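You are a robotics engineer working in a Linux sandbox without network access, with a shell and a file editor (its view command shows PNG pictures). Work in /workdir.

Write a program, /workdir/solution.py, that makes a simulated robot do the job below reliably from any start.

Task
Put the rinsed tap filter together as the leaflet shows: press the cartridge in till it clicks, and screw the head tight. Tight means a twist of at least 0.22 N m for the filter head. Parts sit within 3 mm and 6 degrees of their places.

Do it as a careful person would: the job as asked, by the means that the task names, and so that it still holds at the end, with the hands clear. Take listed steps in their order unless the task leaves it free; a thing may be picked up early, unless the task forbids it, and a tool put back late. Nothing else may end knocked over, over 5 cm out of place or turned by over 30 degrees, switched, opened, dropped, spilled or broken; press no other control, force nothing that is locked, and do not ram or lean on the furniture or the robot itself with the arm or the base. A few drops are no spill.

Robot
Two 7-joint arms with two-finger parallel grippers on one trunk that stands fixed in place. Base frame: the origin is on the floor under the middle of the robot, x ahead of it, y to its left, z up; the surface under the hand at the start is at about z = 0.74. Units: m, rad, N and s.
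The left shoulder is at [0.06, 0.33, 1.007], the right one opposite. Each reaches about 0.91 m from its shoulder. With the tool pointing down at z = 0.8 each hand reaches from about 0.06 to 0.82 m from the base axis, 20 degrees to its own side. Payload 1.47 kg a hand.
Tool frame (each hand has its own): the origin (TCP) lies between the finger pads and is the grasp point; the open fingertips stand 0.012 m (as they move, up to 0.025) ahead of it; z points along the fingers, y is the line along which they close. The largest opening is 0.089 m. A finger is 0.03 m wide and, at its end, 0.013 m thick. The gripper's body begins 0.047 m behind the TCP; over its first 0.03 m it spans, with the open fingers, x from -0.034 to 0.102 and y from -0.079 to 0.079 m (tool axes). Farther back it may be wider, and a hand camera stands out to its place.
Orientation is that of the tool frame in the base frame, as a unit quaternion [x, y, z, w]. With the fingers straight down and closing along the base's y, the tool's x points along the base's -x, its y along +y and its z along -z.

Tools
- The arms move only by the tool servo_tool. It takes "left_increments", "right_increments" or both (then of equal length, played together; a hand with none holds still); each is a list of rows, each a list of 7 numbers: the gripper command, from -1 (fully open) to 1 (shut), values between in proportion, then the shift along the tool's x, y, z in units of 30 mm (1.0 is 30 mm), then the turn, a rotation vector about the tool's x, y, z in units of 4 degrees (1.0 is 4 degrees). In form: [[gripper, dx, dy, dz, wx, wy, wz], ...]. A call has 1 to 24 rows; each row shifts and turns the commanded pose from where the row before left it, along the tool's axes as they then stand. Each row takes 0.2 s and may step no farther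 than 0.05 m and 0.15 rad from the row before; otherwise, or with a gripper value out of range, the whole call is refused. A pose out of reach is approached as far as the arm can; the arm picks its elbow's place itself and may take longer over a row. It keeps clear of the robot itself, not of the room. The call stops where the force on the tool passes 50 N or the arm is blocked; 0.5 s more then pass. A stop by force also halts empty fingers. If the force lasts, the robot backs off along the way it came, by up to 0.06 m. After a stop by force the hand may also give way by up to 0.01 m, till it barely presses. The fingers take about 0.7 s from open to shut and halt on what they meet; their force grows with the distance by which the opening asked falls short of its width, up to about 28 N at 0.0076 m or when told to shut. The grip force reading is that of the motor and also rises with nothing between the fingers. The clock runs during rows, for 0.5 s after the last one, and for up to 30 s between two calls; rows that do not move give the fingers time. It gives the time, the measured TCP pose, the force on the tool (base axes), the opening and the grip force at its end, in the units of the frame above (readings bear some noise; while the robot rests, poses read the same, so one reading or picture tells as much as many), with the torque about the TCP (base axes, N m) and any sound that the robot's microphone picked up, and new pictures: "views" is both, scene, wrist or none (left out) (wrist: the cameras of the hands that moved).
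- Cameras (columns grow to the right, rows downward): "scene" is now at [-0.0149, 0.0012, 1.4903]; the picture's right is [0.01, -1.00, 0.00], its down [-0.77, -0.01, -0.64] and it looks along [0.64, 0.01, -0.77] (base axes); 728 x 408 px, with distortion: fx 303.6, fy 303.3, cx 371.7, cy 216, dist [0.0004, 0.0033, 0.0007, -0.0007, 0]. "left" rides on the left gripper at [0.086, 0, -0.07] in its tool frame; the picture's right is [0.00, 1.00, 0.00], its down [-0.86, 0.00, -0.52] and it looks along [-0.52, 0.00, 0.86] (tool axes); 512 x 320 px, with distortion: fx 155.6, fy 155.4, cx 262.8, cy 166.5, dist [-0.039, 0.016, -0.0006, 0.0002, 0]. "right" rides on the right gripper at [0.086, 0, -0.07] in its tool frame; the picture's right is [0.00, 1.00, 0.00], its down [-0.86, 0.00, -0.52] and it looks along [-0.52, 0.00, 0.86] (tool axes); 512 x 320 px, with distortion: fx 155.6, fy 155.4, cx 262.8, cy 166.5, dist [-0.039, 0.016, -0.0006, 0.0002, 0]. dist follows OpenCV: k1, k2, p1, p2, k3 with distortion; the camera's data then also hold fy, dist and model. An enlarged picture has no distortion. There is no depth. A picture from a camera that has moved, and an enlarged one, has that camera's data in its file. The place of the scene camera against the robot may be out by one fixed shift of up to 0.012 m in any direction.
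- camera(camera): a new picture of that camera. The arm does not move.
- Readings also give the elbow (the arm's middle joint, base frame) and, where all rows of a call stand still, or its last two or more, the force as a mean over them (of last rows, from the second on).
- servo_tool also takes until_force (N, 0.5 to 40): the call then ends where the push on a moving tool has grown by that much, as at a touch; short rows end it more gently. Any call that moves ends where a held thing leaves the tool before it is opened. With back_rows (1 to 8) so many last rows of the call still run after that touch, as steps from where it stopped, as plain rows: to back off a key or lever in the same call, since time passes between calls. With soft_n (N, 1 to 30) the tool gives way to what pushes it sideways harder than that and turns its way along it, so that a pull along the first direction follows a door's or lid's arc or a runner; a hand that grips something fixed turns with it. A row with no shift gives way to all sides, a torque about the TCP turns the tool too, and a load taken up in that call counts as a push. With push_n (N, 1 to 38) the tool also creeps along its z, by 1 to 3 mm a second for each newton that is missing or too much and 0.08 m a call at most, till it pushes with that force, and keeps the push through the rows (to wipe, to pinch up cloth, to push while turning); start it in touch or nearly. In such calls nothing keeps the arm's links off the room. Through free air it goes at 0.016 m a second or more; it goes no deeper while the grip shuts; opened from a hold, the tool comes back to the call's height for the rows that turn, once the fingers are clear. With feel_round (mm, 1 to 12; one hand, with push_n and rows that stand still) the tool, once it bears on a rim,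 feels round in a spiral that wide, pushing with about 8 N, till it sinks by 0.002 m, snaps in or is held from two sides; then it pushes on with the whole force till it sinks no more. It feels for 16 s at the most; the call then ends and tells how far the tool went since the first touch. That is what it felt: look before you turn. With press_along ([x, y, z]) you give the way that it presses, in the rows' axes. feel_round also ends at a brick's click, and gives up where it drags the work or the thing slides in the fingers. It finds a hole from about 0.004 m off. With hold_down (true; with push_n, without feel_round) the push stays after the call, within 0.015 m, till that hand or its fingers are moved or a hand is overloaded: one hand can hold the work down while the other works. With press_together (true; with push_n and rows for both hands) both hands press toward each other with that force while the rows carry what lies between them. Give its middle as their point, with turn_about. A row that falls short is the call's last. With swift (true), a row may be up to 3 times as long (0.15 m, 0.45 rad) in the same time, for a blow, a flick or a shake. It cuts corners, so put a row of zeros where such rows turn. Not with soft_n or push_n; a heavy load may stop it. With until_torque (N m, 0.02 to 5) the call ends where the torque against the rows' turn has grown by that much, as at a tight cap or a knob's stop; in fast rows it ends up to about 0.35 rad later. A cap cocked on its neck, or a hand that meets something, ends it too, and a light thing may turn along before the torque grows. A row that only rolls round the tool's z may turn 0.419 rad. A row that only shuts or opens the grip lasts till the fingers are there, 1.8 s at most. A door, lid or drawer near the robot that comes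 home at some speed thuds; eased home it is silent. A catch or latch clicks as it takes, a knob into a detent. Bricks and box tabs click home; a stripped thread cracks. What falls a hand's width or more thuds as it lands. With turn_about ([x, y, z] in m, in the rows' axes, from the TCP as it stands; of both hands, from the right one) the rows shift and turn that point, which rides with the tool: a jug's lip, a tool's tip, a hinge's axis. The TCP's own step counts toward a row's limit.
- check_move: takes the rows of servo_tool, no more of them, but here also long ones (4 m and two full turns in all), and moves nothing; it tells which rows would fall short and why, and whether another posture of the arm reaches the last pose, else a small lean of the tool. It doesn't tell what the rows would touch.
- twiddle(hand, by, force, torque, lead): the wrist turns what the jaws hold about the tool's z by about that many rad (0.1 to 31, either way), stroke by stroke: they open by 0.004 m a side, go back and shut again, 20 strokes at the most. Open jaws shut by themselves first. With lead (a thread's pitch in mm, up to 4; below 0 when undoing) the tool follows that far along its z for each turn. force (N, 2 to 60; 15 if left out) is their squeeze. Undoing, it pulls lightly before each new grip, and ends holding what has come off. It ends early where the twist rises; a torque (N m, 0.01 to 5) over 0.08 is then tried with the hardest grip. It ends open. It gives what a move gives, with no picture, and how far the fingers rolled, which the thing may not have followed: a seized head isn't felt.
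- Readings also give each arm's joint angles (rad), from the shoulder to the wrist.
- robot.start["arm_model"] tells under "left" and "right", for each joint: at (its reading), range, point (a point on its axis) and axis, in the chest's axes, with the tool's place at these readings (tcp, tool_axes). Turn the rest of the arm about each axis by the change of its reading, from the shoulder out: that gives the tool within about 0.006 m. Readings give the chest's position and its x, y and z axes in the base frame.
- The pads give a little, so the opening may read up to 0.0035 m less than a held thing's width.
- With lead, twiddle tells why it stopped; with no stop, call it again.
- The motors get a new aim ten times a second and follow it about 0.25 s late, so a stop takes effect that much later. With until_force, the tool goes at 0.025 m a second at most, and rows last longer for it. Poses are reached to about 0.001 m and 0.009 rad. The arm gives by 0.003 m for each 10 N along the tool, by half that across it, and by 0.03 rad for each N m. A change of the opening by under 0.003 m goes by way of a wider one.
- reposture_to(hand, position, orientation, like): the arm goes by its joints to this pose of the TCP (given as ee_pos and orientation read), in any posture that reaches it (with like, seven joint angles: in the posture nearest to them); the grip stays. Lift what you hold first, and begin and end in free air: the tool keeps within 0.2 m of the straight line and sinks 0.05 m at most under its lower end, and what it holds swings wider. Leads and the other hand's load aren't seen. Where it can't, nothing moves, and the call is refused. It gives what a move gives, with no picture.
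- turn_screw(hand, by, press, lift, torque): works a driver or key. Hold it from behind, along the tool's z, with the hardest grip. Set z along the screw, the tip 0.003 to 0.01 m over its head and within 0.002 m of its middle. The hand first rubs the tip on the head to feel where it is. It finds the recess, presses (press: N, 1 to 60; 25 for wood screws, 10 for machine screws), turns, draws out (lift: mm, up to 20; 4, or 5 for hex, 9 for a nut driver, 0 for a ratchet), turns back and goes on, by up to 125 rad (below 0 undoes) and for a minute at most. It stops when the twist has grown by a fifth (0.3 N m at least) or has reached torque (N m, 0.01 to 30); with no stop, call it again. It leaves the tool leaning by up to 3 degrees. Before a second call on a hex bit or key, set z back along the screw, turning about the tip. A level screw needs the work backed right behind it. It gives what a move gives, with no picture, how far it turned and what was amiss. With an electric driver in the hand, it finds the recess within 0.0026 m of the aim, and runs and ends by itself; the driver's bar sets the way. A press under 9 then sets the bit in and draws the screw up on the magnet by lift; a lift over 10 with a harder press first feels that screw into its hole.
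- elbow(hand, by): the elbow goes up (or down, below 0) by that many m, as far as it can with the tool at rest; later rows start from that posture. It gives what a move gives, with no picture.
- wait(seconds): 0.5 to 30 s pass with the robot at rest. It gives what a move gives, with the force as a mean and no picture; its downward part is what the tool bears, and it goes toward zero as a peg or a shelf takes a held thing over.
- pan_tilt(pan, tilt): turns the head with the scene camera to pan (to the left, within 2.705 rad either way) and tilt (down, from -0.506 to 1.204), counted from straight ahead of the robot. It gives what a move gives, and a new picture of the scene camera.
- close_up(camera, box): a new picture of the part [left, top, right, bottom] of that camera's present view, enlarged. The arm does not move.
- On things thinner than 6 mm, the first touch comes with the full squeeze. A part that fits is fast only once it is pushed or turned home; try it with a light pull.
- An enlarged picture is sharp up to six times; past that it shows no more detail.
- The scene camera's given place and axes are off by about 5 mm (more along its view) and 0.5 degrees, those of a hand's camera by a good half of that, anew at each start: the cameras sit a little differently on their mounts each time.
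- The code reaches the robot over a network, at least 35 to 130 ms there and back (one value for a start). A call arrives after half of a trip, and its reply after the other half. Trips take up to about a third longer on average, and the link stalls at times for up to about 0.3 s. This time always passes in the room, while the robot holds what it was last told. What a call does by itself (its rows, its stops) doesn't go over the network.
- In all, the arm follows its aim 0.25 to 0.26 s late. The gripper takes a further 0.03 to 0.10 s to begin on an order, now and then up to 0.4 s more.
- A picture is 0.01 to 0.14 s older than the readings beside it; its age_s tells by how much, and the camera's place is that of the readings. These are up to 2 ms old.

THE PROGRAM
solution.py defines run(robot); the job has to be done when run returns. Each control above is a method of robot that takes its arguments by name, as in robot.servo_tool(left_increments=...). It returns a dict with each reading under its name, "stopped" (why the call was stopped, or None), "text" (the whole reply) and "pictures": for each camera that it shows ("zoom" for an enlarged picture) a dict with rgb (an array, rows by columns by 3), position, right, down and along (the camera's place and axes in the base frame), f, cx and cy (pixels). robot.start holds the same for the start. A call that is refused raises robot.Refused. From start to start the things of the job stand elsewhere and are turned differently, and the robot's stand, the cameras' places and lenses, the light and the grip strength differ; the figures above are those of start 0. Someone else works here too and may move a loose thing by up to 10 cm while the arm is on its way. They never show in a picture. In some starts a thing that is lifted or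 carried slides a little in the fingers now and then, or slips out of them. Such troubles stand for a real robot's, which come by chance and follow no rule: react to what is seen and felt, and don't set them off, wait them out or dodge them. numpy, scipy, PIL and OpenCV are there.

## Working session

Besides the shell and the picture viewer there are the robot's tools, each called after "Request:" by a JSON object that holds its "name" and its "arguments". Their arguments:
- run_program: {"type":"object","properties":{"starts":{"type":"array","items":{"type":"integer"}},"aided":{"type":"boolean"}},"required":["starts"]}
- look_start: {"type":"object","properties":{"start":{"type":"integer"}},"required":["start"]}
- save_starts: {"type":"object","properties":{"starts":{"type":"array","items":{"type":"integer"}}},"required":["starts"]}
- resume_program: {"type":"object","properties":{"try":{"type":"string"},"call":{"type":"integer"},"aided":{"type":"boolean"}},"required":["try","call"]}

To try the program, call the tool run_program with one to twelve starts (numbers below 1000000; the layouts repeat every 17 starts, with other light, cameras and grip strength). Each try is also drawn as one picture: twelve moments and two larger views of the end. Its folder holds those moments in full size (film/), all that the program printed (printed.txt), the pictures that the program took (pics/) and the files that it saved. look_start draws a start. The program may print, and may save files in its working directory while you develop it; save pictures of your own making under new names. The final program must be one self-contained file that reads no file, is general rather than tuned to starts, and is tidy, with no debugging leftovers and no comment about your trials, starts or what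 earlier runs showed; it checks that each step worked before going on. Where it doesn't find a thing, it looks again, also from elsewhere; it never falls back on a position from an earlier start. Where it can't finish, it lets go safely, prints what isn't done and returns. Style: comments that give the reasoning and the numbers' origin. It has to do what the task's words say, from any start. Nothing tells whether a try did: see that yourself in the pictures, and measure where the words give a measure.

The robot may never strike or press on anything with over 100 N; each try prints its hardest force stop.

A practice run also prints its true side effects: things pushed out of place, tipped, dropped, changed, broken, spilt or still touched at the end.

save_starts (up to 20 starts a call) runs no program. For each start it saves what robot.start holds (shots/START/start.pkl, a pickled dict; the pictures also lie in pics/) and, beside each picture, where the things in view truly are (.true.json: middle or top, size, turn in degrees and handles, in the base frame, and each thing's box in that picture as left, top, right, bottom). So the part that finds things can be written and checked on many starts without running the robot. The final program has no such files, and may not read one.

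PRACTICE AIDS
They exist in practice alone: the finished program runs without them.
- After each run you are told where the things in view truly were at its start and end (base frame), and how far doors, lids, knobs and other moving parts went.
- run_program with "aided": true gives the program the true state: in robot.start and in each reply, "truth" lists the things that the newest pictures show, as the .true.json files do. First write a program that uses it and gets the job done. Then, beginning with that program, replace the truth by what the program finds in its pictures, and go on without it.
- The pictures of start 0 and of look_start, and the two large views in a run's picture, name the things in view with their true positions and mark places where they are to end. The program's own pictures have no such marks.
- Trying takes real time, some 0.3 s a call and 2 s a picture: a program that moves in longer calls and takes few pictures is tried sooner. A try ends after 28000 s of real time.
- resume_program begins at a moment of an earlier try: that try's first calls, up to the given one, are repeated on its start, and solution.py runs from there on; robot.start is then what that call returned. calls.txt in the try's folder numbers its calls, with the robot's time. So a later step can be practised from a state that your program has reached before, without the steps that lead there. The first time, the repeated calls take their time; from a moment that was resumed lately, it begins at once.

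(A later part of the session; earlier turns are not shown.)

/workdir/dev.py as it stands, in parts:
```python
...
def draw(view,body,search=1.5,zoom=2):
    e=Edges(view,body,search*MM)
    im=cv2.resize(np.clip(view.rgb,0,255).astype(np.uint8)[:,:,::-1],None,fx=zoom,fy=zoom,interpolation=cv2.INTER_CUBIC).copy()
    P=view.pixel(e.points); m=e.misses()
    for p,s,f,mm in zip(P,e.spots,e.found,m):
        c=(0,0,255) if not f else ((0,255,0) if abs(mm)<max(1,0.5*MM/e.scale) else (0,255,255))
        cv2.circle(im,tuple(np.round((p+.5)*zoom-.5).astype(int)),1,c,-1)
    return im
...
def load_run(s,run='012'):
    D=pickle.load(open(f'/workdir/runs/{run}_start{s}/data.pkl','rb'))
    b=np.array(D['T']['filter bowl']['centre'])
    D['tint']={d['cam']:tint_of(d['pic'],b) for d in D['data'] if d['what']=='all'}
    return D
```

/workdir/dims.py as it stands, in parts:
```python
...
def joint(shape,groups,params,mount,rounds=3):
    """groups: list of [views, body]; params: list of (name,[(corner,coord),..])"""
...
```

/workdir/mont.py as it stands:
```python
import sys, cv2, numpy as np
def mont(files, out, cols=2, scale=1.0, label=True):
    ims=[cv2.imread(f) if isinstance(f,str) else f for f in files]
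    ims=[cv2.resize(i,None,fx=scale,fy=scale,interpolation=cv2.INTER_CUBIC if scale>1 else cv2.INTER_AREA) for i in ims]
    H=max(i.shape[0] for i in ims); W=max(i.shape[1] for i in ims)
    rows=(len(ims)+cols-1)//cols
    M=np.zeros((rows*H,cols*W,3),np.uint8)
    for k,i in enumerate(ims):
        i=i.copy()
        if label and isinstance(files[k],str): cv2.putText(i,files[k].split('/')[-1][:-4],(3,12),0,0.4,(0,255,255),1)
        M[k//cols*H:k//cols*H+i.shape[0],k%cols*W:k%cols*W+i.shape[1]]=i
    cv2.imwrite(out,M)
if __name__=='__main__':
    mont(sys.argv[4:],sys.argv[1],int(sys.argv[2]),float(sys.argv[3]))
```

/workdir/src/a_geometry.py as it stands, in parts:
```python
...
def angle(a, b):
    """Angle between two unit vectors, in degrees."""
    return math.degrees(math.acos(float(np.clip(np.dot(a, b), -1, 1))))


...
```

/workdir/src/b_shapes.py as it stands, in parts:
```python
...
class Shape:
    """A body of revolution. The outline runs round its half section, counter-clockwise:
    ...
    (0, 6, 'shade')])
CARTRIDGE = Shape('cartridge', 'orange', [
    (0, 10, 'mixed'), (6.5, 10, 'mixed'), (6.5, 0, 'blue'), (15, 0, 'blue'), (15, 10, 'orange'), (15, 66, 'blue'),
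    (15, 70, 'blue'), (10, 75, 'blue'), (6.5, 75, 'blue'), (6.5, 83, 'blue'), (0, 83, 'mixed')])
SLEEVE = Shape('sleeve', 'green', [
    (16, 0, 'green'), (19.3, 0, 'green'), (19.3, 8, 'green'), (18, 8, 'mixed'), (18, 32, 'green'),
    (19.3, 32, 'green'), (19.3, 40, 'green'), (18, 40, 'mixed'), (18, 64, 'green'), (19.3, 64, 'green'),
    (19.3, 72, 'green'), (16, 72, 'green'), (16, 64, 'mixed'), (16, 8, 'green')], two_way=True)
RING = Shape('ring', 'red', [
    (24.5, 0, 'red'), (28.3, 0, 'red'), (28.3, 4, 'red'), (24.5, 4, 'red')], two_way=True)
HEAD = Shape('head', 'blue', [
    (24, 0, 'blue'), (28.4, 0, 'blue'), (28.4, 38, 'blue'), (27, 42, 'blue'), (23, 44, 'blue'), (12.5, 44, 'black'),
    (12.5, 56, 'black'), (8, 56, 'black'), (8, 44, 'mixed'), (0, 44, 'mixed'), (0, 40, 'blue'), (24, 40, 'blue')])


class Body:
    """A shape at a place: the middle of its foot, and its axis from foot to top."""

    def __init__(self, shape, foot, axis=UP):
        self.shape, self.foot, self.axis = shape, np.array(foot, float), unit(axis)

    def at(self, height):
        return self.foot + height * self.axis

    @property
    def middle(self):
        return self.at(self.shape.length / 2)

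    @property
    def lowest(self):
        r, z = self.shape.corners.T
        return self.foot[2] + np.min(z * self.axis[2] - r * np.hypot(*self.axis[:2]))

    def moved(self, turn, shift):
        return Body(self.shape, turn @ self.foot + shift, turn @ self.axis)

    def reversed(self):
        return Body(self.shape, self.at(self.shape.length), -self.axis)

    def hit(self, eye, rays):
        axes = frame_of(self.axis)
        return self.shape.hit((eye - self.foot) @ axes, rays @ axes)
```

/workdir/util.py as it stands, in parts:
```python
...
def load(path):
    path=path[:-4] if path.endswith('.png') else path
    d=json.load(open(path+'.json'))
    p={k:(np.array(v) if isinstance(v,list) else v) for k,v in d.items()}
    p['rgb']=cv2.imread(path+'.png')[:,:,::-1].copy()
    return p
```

```bash
cd /workdir && cat > t3.py <<'E'
from dims import *
from mont import mont
G=pickle.load(open('G.pkl','rb'))
ims=[]
for g in G['filter head'][:6]:
    for v in g[0][:1]:
        ims.append(draw(v,g[1],zoom=1.5))
print([(len(g[0]),g[3]) for g in G['filter head']])
mont(ims,'pics/a.png',2)
E
python3 t3.py; cat probe9.py | head -80
```

```text
[(2, 0), (2, 2), (2, 3), (2, 6), (2, 8), (2, 14)]
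import pickle
def run(robot):
    b = Bot(robot); r = np.radians
    T = {t['name']: t for t in robot.start['truth']}
    b.move('left', [0.33, 0.36, 1.05]); b.move('right', [0.33, -0.36, 1.05])
    data = []
    o = b.call('camera', camera='scene'); T.update({t['name']: t for t in o['truth']})
    data.append(dict(cam='scene', what='all', pic=o['pictures']['scene']))
    bowl = np.array(T['filter bowl']['centre'])
    data.append(dict(cam='scene', what='zoom', pic=zoom_at(b, 'scene', o['pictures']['scene'], bowl + [0.08, 0, 0.05], 170)))
    lens = {h: robot.start['pictures'][h] for h in ('left', 'right')}
    def shot(h, P, half, what):
        p, R = b.pose(h)
        pic = dict(lens[h]); pic['position'] = p + R @ CAM_P
        pic['right'] = R[:, 1]; pic['along'] = R @ CAM_A; pic['down'] = np.cross(pic['along'], pic['right'])
        z = zoom_at(b, h, pic, P, half)
        data.append(dict(cam=h, what=what, pic=z, tool=(p, R), q=b.last[h + '_joint angles'], elbow=b.last[h + '_elbow']))
    def view(h, P, R, dist, along, what, half=50):
        al = np.array(along) / np.linalg.norm(along)
        o = b.move(h, P - R @ (CAM_P + dist * al), R)
        if 'out of reach' in o['text']: print(h, what, o['text'].split('\n')[-1]); b.cmd[h] = b.pose(h)
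        shot(h, P, half, what)
    for h, sg in (('right', -1), ('left', 1)):
        if h == 'left' and bowl[0] > 0.62: continue
        P = bowl + [0, 0, 0.01]
        view(h, P, DOWN(0), 0.32, [-0.2, 0, 1], 'bowl')
        data.append(dict(cam=h, what='all', pic=b.call('camera', camera=h)['pictures'][h]))
        view(h, P, DOWN(0), 0.20, CAM_A, 'bowl')
        view(h, P, DOWN(0) @ Rot.from_euler('x', r(20 * sg)).as_matrix(), 0.21, CAM_A, 'bowl')
        view(h, P, DOWN(r(90 * sg)), 0.20, CAM_A, 'bowl')
        view(h, P, Rot.from_euler('y', r(-20)).as_matrix() @ DOWN(r(170 * sg)), 0.21, CAM_A, 'bowl')
        view(h, P, DOWN(r(90 * sg)), 0.22, [-0.2, 0, 1], 'bowl')
        for n in ('filter cartridge', 'mesh sleeve', 'filter head', 'sealing ring'):
            P = np.array(T[n]['centre'])
            if (P[1] < bowl[1] + 0.05) != (h == 'right'): continue
            lean = Rot.from_euler('y', r(-20 if P[0] > 0.68 else 0)).as_matrix()
            view(h, P, lean @ DOWN(0), 0.23, CAM_A, n)
            view(h, P, lean @ DOWN(r(70 * sg)), 0.23, CAM_A, n)
        b.move(h, [0.33, 0.36 * sg, 1.05], DOWN(0))
    pickle.dump(dict(T=T, data=data, start=robot.start), open('data.pkl', 'wb'))
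```

View /workdir/pics/a.png

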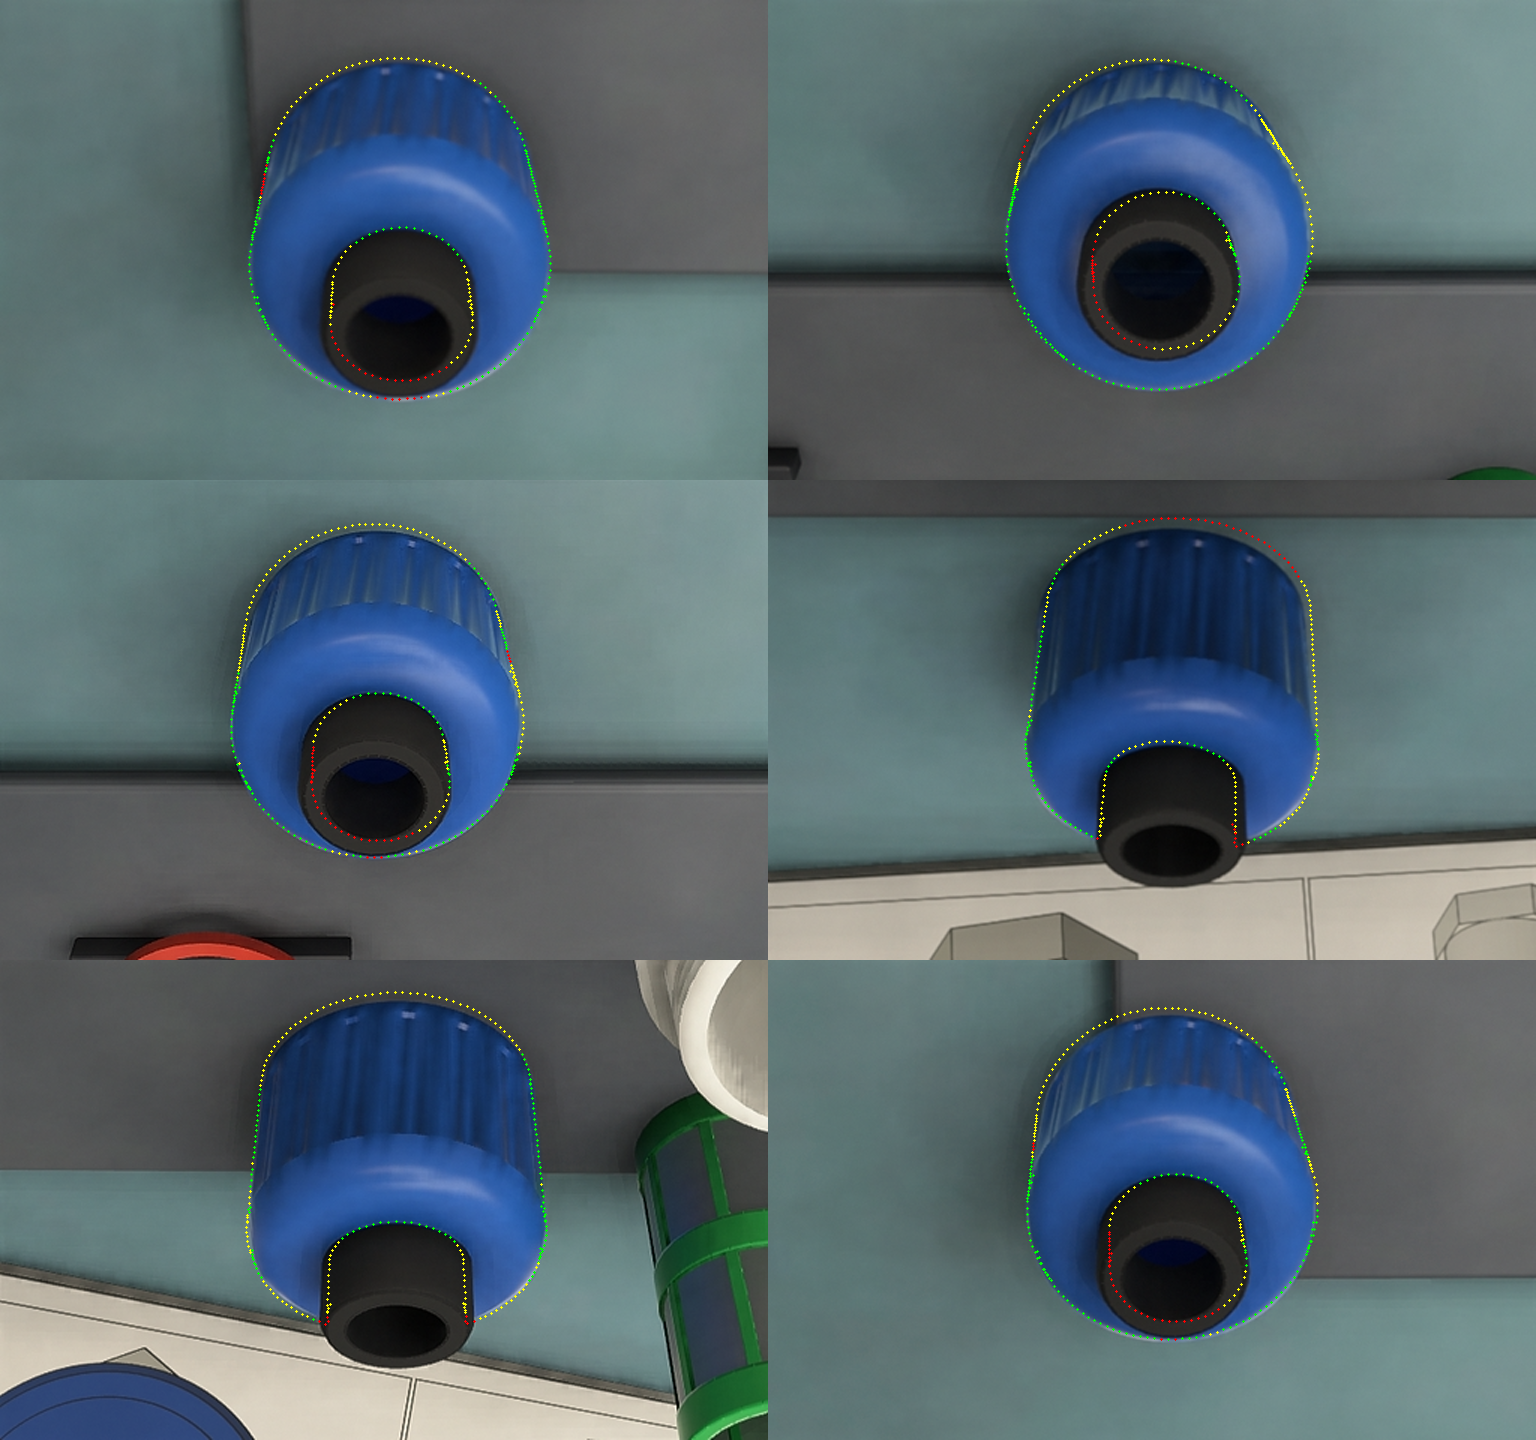

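```bash
cd /workdir && cat > t3.py <<'E'
from dims import *
import dev
from mont import mont
G=pickle.load(open('G.pkl','rb'))
H=Shape('head', 'blue', [
    (24, 0, 'blue'), (28.0, 0, 'blue'), (28.2, 33, 'blue'), (27.0, 37.5, 'blue'), (22, 41, 'blue'), (13, 42, 'black'),
    (13, 56, 'black'), (9, 56, 'black'), (9, 42, 'mixed'), (0, 42, 'mixed'), (0, 38, 'blue'), (24, 38, 'blue')])
groups=[[g[0],Body(H,g[2].foot,g[2].axis)] for g in G['filter head']]
for g in groups: g[1]=fit(g[1],g[0],(6,4,3,2))[0]
joint(H,groups,[('r0',[(1,0)]),('r1',[(2,0)]),('z1',[(2,1)]),('r2',[(3,0)]),('z3',[(4,1)]),('rn',[(5,0),(6,0)]),('zn',[(5,1)])],False,6)
ims=[]
for g,gg in zip(groups,G['filter head']):
    b,q,_=fit(g[1],g[0],(2,1)); print(gg[3],round(q,2),(b.middle-gg[2].middle)*1000,round(angle(b.axis,UP),1))
    ims.append(draw(g[0][1],b,zoom=1.2))
mont(ims,'pics/a.png',3)
E
python3 t3.py
```

```text
head mad 0.948 {'r0': '28.02+-0.02', 'r1': '28.19+-0.02', 'z1': '33.71+-0.13', 'r2': '27.50+-0.03', 'z3': '41.28+-0.19', 'rn': '13.47+-0.03', 'zn': '42.08+-0.11'}
head mad 0.621 {'r0': '28.01+-0.02', 'r1': '28.18+-0.02', 'z1': '33.66+-0.17', 'r2': '27.65+-0.02', 'z3': '40.92+-0.24', 'rn': '13.67+-0.02', 'zn': '42.35+-0.08'}
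head mad 0.566 {'r0': '27.99+-0.02', 'r1': '28.17+-0.02', 'z1': '33.56+-0.21', 'r2': '27.74+-0.02', 'z3': '40.21+-0.28', 'rn': '13.76+-0.02', 'zn': '42.54+-0.07'}
head mad 0.549 {'r0': '27.98+-0.02', 'r1': '28.17+-0.02', 'z1': '33.47+-0.23', 'r2': '27.79+-0.02', 'z3': '38.88+-0.50', 'rn': '13.80+-0.01', 'zn': '42.64+-0.07'}
head mad 0.544 {'r0': '27.97+-0.02', 'r1': '28.17+-0.02', 'z1': '33.28+-0.27', 'r2': '27.83+-0.02', 'z3': '38.27+-0.21', 'rn': '13.82+-0.01', 'zn': '42.70+-0.07'}
head mad 0.551 {'r0': '27.96+-0.02', 'r1': '28.17+-0.02', 'z1': '33.24+-0.29', 'r2': '27.85+-0.02', 'z3': '37.81+-0.23', 'rn': '13.83+-0.01', 'zn': '42.75+-0.07'}
0 0.9 [ 0.4   0.17 -1.33] 0.1
2 0.91 [ 0.87  0.22 -2.09] 12.0
3 0.91 [-0.79 -1.   -3.2 ] 0.2
6 0.85 [-0.23  0.74 -1.1 ] 0.1
8 0.91 [-0.39  0.64 -1.37] 0.5
14 0.97 [-1.1  -0.45 -2.12] 0.1
```

View /workdir/pics/a.png

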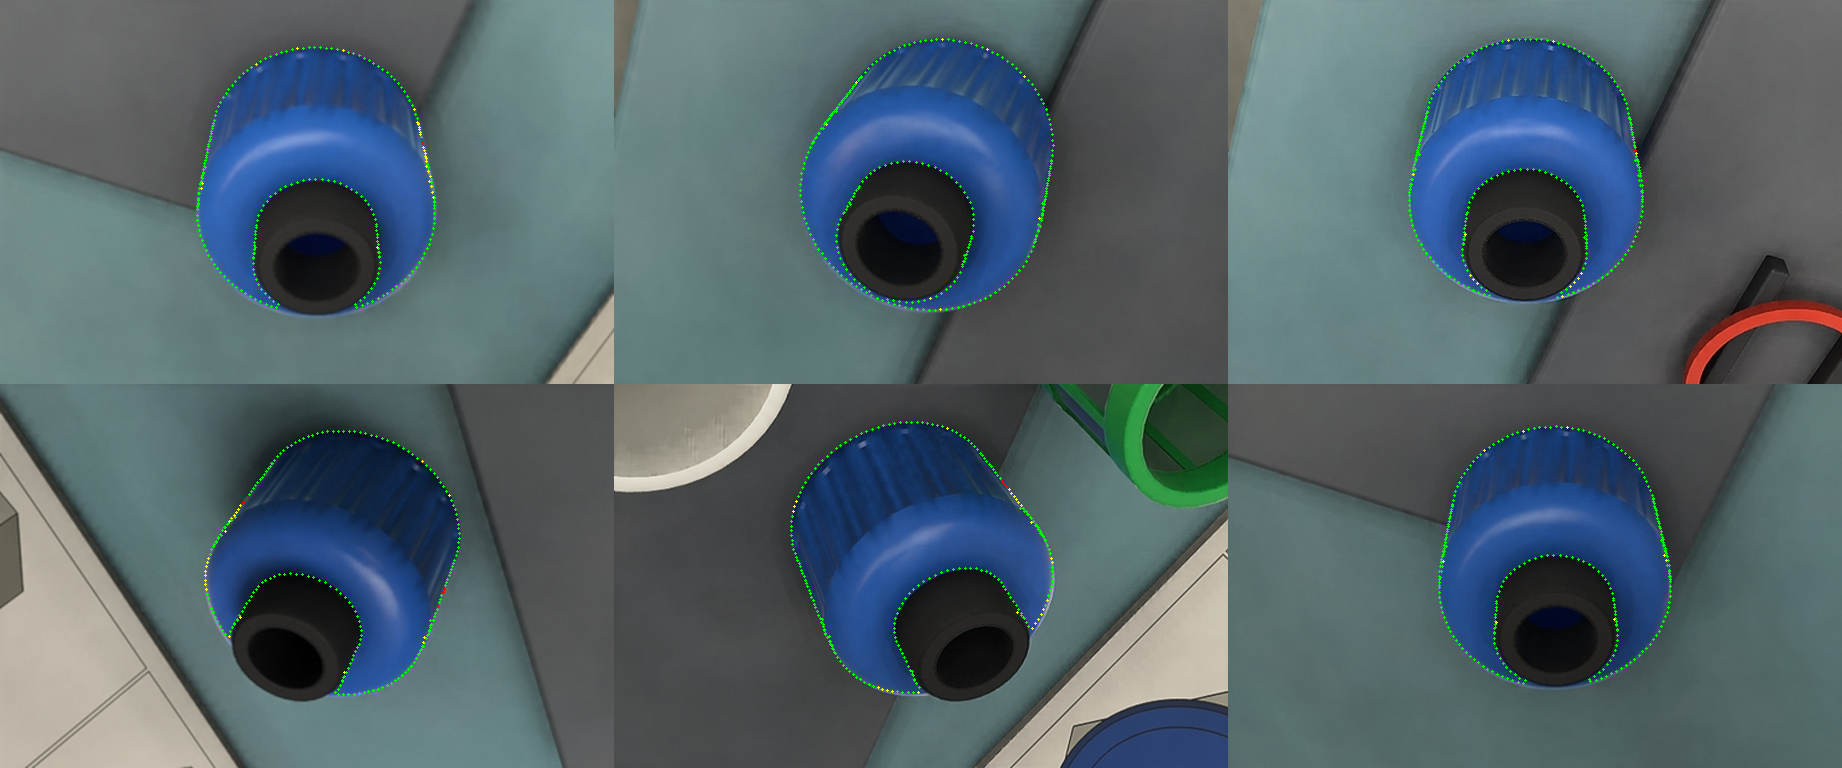

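```bash
cd /workdir && cat > t3.py <<'E'
from dims import *
import dev
from mont import mont
G=pickle.load(open('G.pkl','rb'))
H=Shape('head', 'blue', [
    (24, 0, 'blue'), (27.9, 0, 'blue'), (28.1, 33, 'blue'), (27.6, 37, 'blue'), (25.5,40,'blue'), (21, 42, 'blue'), (13.8, 42, 'black'),
    (13.8, 56, 'black'), (9, 56, 'black'), (9, 42, 'mixed'), (0, 42, 'mixed'), (0, 38, 'blue'), (24, 38, 'blue')])
def go(name,H,params,ims):
    groups=[[g[0],Body(H,g[2].foot,g[2].axis)] for g in G[name]]
    for g in groups: g[1]=fit(g[1],g[0],(6,4,3,2))[0]
    joint(H,groups,params,False,4)
    for k,(g,gg) in enumerate(zip(groups,G[name])):
        b,q,_=fit(g[1],g[0],(2,1)); print(gg[3],round(q,2),(b.middle-gg[2].middle)*1000,round(angle(b.axis,gg[2].axis),1))
        if k in (0,2,3): ims.append(draw(g[0][0],b,zoom=1.2))
ims=[]
go('filter head',H,[('r0',[(1,0)]),('r2',[(3,0)]),('r3',[(4,0)]),('rn',[(6,0),(7,0)]),('zn',[(5,1),(6,1)]),('zt',[(7,1),(8,1)])],ims)
go('filter cartridge',CARTRIDGE,[('rb',[(3,0)]),('ro',[(4,0),(5,0)]),('z1',[(4,1)]),('z2',[(5,1)]),('z3',[(6,1)]),('r3',[(6,0)]),('z4',[(7,1),(8,1)]),('rn',[(8,0),(9,0)])],ims)
go('mesh sleeve',SLEEVE,[('ro',[(1,0),(2,0),(5,0),(6,0),(9,0),(10,0)]),('rm',[(3,0),(4,0),(7,0),(8,0)]),('z1',[(2,1),(3,1)]),('z2',[(4,1),(5,1)]),('z3',[(6,1),(7,1)]),('z4',[(8,1),(9,1)]),('ri',[(0,0),(11,0),(12,0),(13,0)])],ims)
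go('sealing ring',RING,[('ri',[(0,0),(3,0)]),('ro',[(1,0),(2,0)]),('h',[(2,1),(3,1)])],ims)
mont(ims,'pics/a.png',3)
E
python3 t3.py
```

```text
head mad 0.6 {'r0': '28.01+-0.02', 'r2': '27.66+-0.02', 'r3': '25.76+-0.04', 'rn': '13.88+-0.02', 'zn': '42.04+-0.07', 'zt': '54.11+-0.16'}
head mad 0.49 {'r0': '28.03+-0.02', 'r2': '27.71+-0.02', 'r3': '25.92+-0.04', 'rn': '13.92+-0.01', 'zn': '42.16+-0.07', 'zt': '54.28+-0.08'}
head mad 0.482 {'r0': '28.02+-0.02', 'r2': '27.75+-0.02', 'r3': '26.05+-0.04', 'rn': '13.92+-0.01', 'zn': '42.27+-0.07', 'zt': '54.43+-0.08'}
head mad 0.487 {'r0': '28.00+-0.02', 'r2': '27.79+-0.02', 'r3': '26.16+-0.04', 'rn': '13.92+-0.01', 'zn': '42.36+-0.07', 'zt': '54.56+-0.08'}
0 0.85 [ 0.4   0.17 -1.67] 0.3
2 0.87 [ 0.84  0.28 -1.91] 11.8
3 0.91 [-0.8  -0.98 -3.31] 0.1
6 0.9 [-0.25  0.76 -1.7 ] 0.3
8 0.9 [-0.33  0.59 -2.1 ] 0.4
14 0.9 [-1.15 -0.43 -2.3 ] 0.3
cartridge mad 0.614 {'rb': '14.86+-0.03', 'ro': '14.75+-0.01', 'z1': '9.99+-0.05', 'z2': '66.04+-0.05', 'z3': '69.95+-0.07', 'r3': '14.92+-0.02', 'z4': '74.92+-0.09', 'rn': '6.55+-0.04'}
cartridge mad 0.278 {'rb': '14.82+-0.02', 'ro': '14.71+-0.01', 'z1': '10.00+-0.05', 'z2': '66.05+-0.04', 'z3': '69.89+-0.06', 'r3': '14.94+-0.02', 'z4': '74.88+-0.09', 'rn': '6.57+-0.03'}
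cartridge mad 0.287 {'rb': '14.80+-0.02', 'ro': '14.70+-0.01', 'z1': '10.00+-0.05', 'z2': '66.06+-0.04', 'z3': '69.85+-0.06', 'r3': '14.95+-0.02', 'z4': '74.86+-0.09', 'rn': '6.59+-0.03'}
cartridge mad 0.294 {'rb': '14.80+-0.02', 'ro': '14.70+-0.01', 'z1': '10.00+-0.05', 'z2': '66.06+-0.04', 'z3': '69.82+-0.06', 'r3': '14.96+-0.02', 'z4': '74.85+-0.09', 'rn': '6.60+-0.03'}
0 0.94 [-0.74 -0.69 -1.9 ] 0.5
1 0.94 [-0.29  0.92 -0.55] 0.3
2 0.91 [ 1.64  0.11 -1.27] 0.5
3 0.94 [-0.95 -0.72 -2.04] 0.2
6 0.94 [-0.34  0.92 -0.23] 0.1
8 0.94 [-0.41  0.48 -0.87] 0.3
14 0.91 [-0.76 -0.47 -0.67] 0.0
sleeve mad 0.845 {'ro': '19.16+-0.01', 'rm': '18.22+-0.02', 'z1': '7.98+-0.04', 'z2': '32.05+-0.04', 'z3': '39.92+-0.04', 'z4': '64.06+-0.04', 'ri': '16.16+-0.04'}
sleeve mad 0.496 {'ro': '19.10+-0.01', 'rm': '18.40+-0.02', 'z1': '8.07+-0.04', 'z2': '32.02+-0.04', 'z3': '39.97+-0.04', 'z4': '64.06+-0.03', 'ri': '16.21+-0.04'}
sleeve mad 0.472 {'ro': '19.08+-0.01', 'rm': '18.51+-0.02', 'z1': '8.19+-0.04', 'z2': '32.00+-0.03', 'z3': '40.05+-0.03', 'z4': '64.04+-0.03', 'ri': '16.23+-0.04'}
sleeve mad 0.506 {'ro': '19.07+-0.01', 'rm': '18.63+-0.02', 'z1': '8.32+-0.03', 'z2': '31.96+-0.03', 'z3': '40.13+-0.03', 'z4': '64.02+-0.03', 'ri': '16.22+-0.04'}
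0 0.73 [ 0.26  0.59 -0.44] 0.4
2 0.92 [-1.28 -0.09 -1.  ] 0.2
3 0.92 [ 0.43  0.55 -0.76] 0.2
6 0.96 [ 0.22 -0.46 -0.35] 0.6
8 0.91 [-0.07  0.07 -0.85] 0.3
14 0.93 [ 1.04  0.7  -2.66] 0.3
ring mad 0.441 {'ri': '24.39+-0.02', 'ro': '28.28+-0.01', 'h': '4.01+-0.05'}
ring mad 0.354 {'ri': '24.34+-0.02', 'ro': '28.28+-0.01', 'h': '3.99+-0.05'}
ring mad 0.333 {'ri': '24.33+-0.01', 'ro': '28.28+-0.01', 'h': '3.97+-0.05'}
ring mad 0.327 {'ri': '24.32+-0.01', 'ro': '28.28+-0.01', 'h': '3.96+-0.05'}
0 0.91 [ 0.38  0.48 -0.  ] 0.1
1 0.86 [-0.17  0.72 -0.67] 0.1
2 0.89 [ 0.65 -0.1  -0.65] 0.3
3 0.89 [-1.01 -0.88 -2.16] 0.3
6 0.87 [-0.31 -0.86 -0.17] 0.2
8 0.89 [-0.89  0.4  -0.45] 0.5
14 0.89 [-0.76 -0.32 -0.69] 0.3
```

View /workdir/pics/a.png

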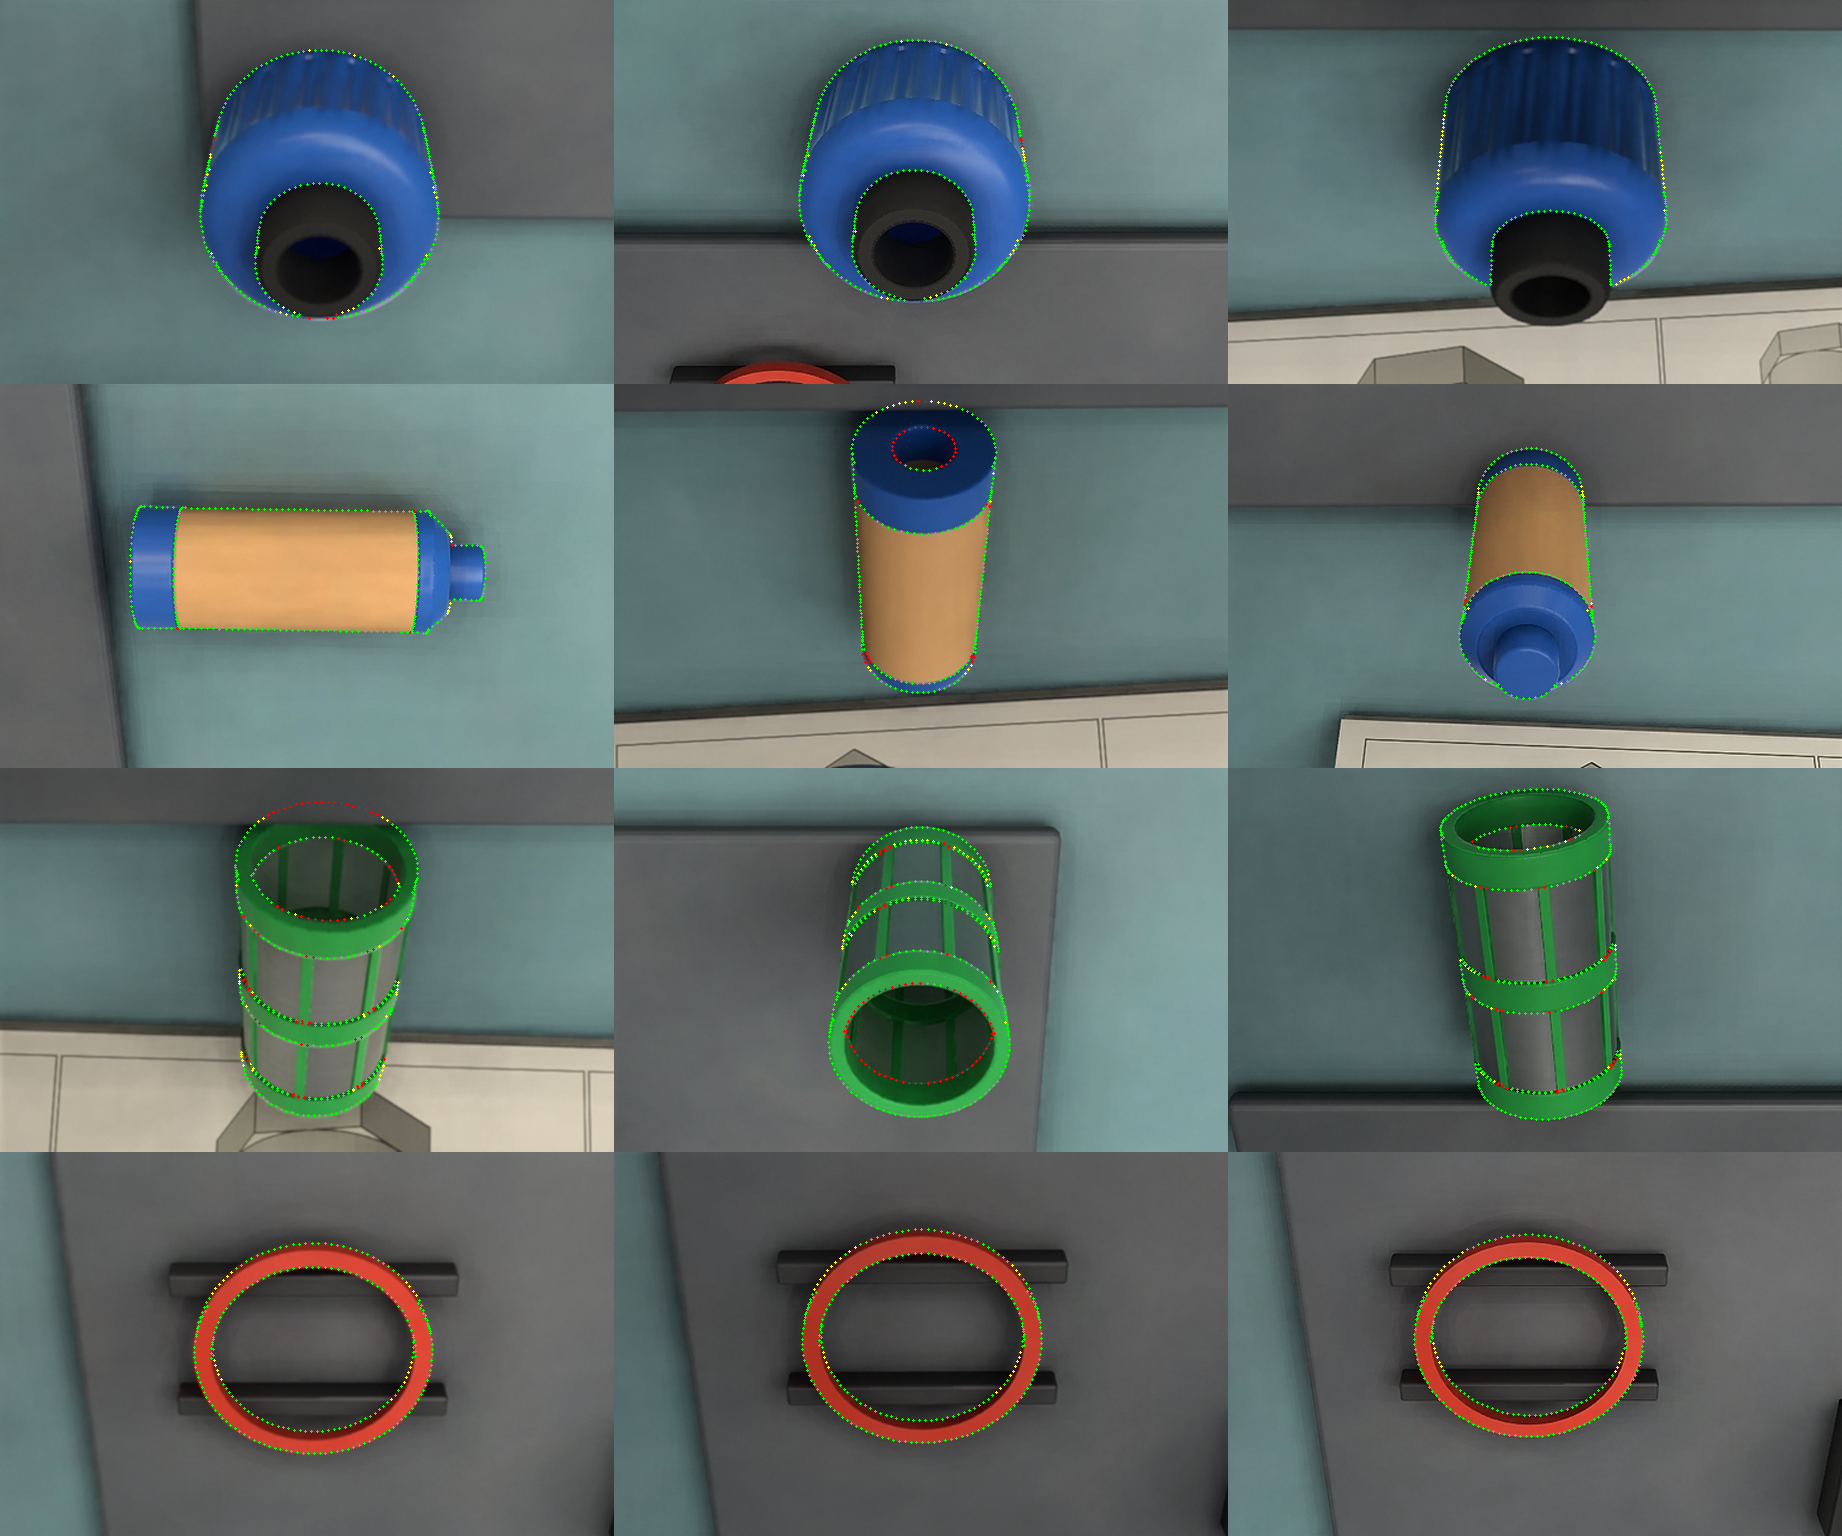

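```bash
cd /workdir && python3 - <<'E'
import re
s=open('src/b_shapes.py').read()
a=s.index("CARTRIDGE = Shape"); b=s.index("class Body")
s=s[:a]+'''CARTRIDGE = Shape('cartridge', 'orange', [
    (0, 10, 'mixed'), (6.5, 10, 'blue'), (6.5, 0, 'blue'), (14.8, 0, 'blue'), (14.7, 10, 'orange'),
    (14.7, 66, 'blue'), (15, 70, 'blue'), (10, 75, 'blue'), (6.6, 75, 'blue'), (6.6, 83, 'blue'), (0, 83, 'mixed')])
SLEEVE = Shape('sleeve', 'green', [
    (16.2, 0, 'green'), (19.1, 0, 'green'), (19.1, 8, 'green'), (18.4, 8, 'mixed'), (18.4, 32, 'green'),
    (19.1, 32, 'green'), (19.1, 40, 'green'), (18.4, 40, 'mixed'), (18.4, 64, 'green'), (19.1, 64, 'green'),
    (19.1, 72, 'green'), (16.2, 72, 'green'), (16.2, 64, 'mixed'), (16.2, 8, 'green')], two_way=True)
RING = Shape('ring', 'red', [
    (24.3, 0, 'red'), (28.3, 0, 'red'), (28.3, 4, 'red'), (24.3, 4, 'red')], two_way=True)
HEAD = Shape('head', 'blue', [
    (24, 0, 'blue'), (28, 0, 'blue'), (28.1, 33, 'blue'), (27.8, 37, 'blue'), (26.2, 40, 'blue'), (21, 42.3, 'blue'),
    (13.9, 42.3, 'black'), (13.9, 55, 'black'), (9, 55, 'black'), (9, 42, 'mixed'), (0, 42, 'mixed'), (0, 38, 'blue'),
    (24, 38, 'blue')])


'''+s[b:]
open('src/b_shapes.py','w').write(s)
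import pickle,numpy as np
d=pickle.load(open('shots/0/start.pkl','rb'))
print(d.keys())
m=d['arm_model']
print(m.keys())
for k,v in m['right'].items(): print(k,v)
print({k:v for k,v in d['pictures']['scene'].items() if k!='rgb'})
E
python3 - <<'E'
import sys; sys.path.insert(0,'/workdir')
from dev import *
from mont import mont
ims=[]
for s in (2,6,8,14):
    D=load_run(s); ims.append(D['data'][0]['pic']['rgb'][:,:,::-1]); ims.append(D['data'][1]['pic']['rgb'][:,:,::-1])
mont(ims,'/workdir/pics/a.png',2,1.0)
E
```

```text
dict_keys(['stopped', 'text', 'time', 'left_ee_pos', 'left_orientation', 'left_force', 'left_moment', 'left_opening', 'left_grip_force', 'left_joint angles', 'left_elbow', 'right_ee_pos', 'right_orientation', 'right_force', 'right_moment', 'right_opening', 'right_grip_force', 'right_joint angles', 'right_elbow', 'chest position', 'chest axes', 'head pan, tilt', 'pictures', 'arm_model'])
dict_keys(['left', 'right'])
at [1.04441, -0.57177, -0.39218, 2.09056, -0.20822, 1.5872, -2.43526]
range [[-3.05433, 3.05433], [-2.02458, 2.05949], [-3.05433, 3.05433], [-0.05236, 3.15905], [-3.05433, 3.05433], [-1.65806, 3.10669], [-3.05433, 3.05433]]
point [[0.06, -0.33, 0.0], [0.06, -0.33, 0.0], [-0.0197, -0.4671, 0.2464], [0.0182, -0.4419, 0.2727], [0.2882, -0.2326, 0.3541], [0.2882, -0.2326, 0.3541], [0.346, -0.1833, 0.2571]]
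axis [[0.0, 0.0, 1.0], [-0.8646, 0.5024, 0.0], [-0.2718, -0.4678, 0.841], [-0.6375, 0.7422, 0.2068], [0.7607, 0.6489, 0.0164], [-0.649, 0.7608, 0.0], [0.0, 0.0, -1.0]]
slides [False, False, False, False, False, False, False]
tcp [0.346, -0.1833, 0.1073]
tool_axes [[-1.0, 0.0002, 0.0], [0.0002, 1.0, 0.0], [0.0, 0.0, -1.0]]
{'position': array([-1.4900e-02,  1.2000e-03,  1.4903e+00]), 'right': array([ 0.0133, -0.9999,  0.    ]), 'down': array([-0.7654, -0.0102, -0.6434]), 'along': array([ 0.6434,  0.0085, -0.7655]), 'f': 303.6, 'cx': 371.7, 'cy': 216.0, 'fy': 303.3, 'dist': array([ 0.0004,  0.0033,  0.0007, -0.0007,  0.    ]), 'model': 'radial', 'age_s': 0.032}
```

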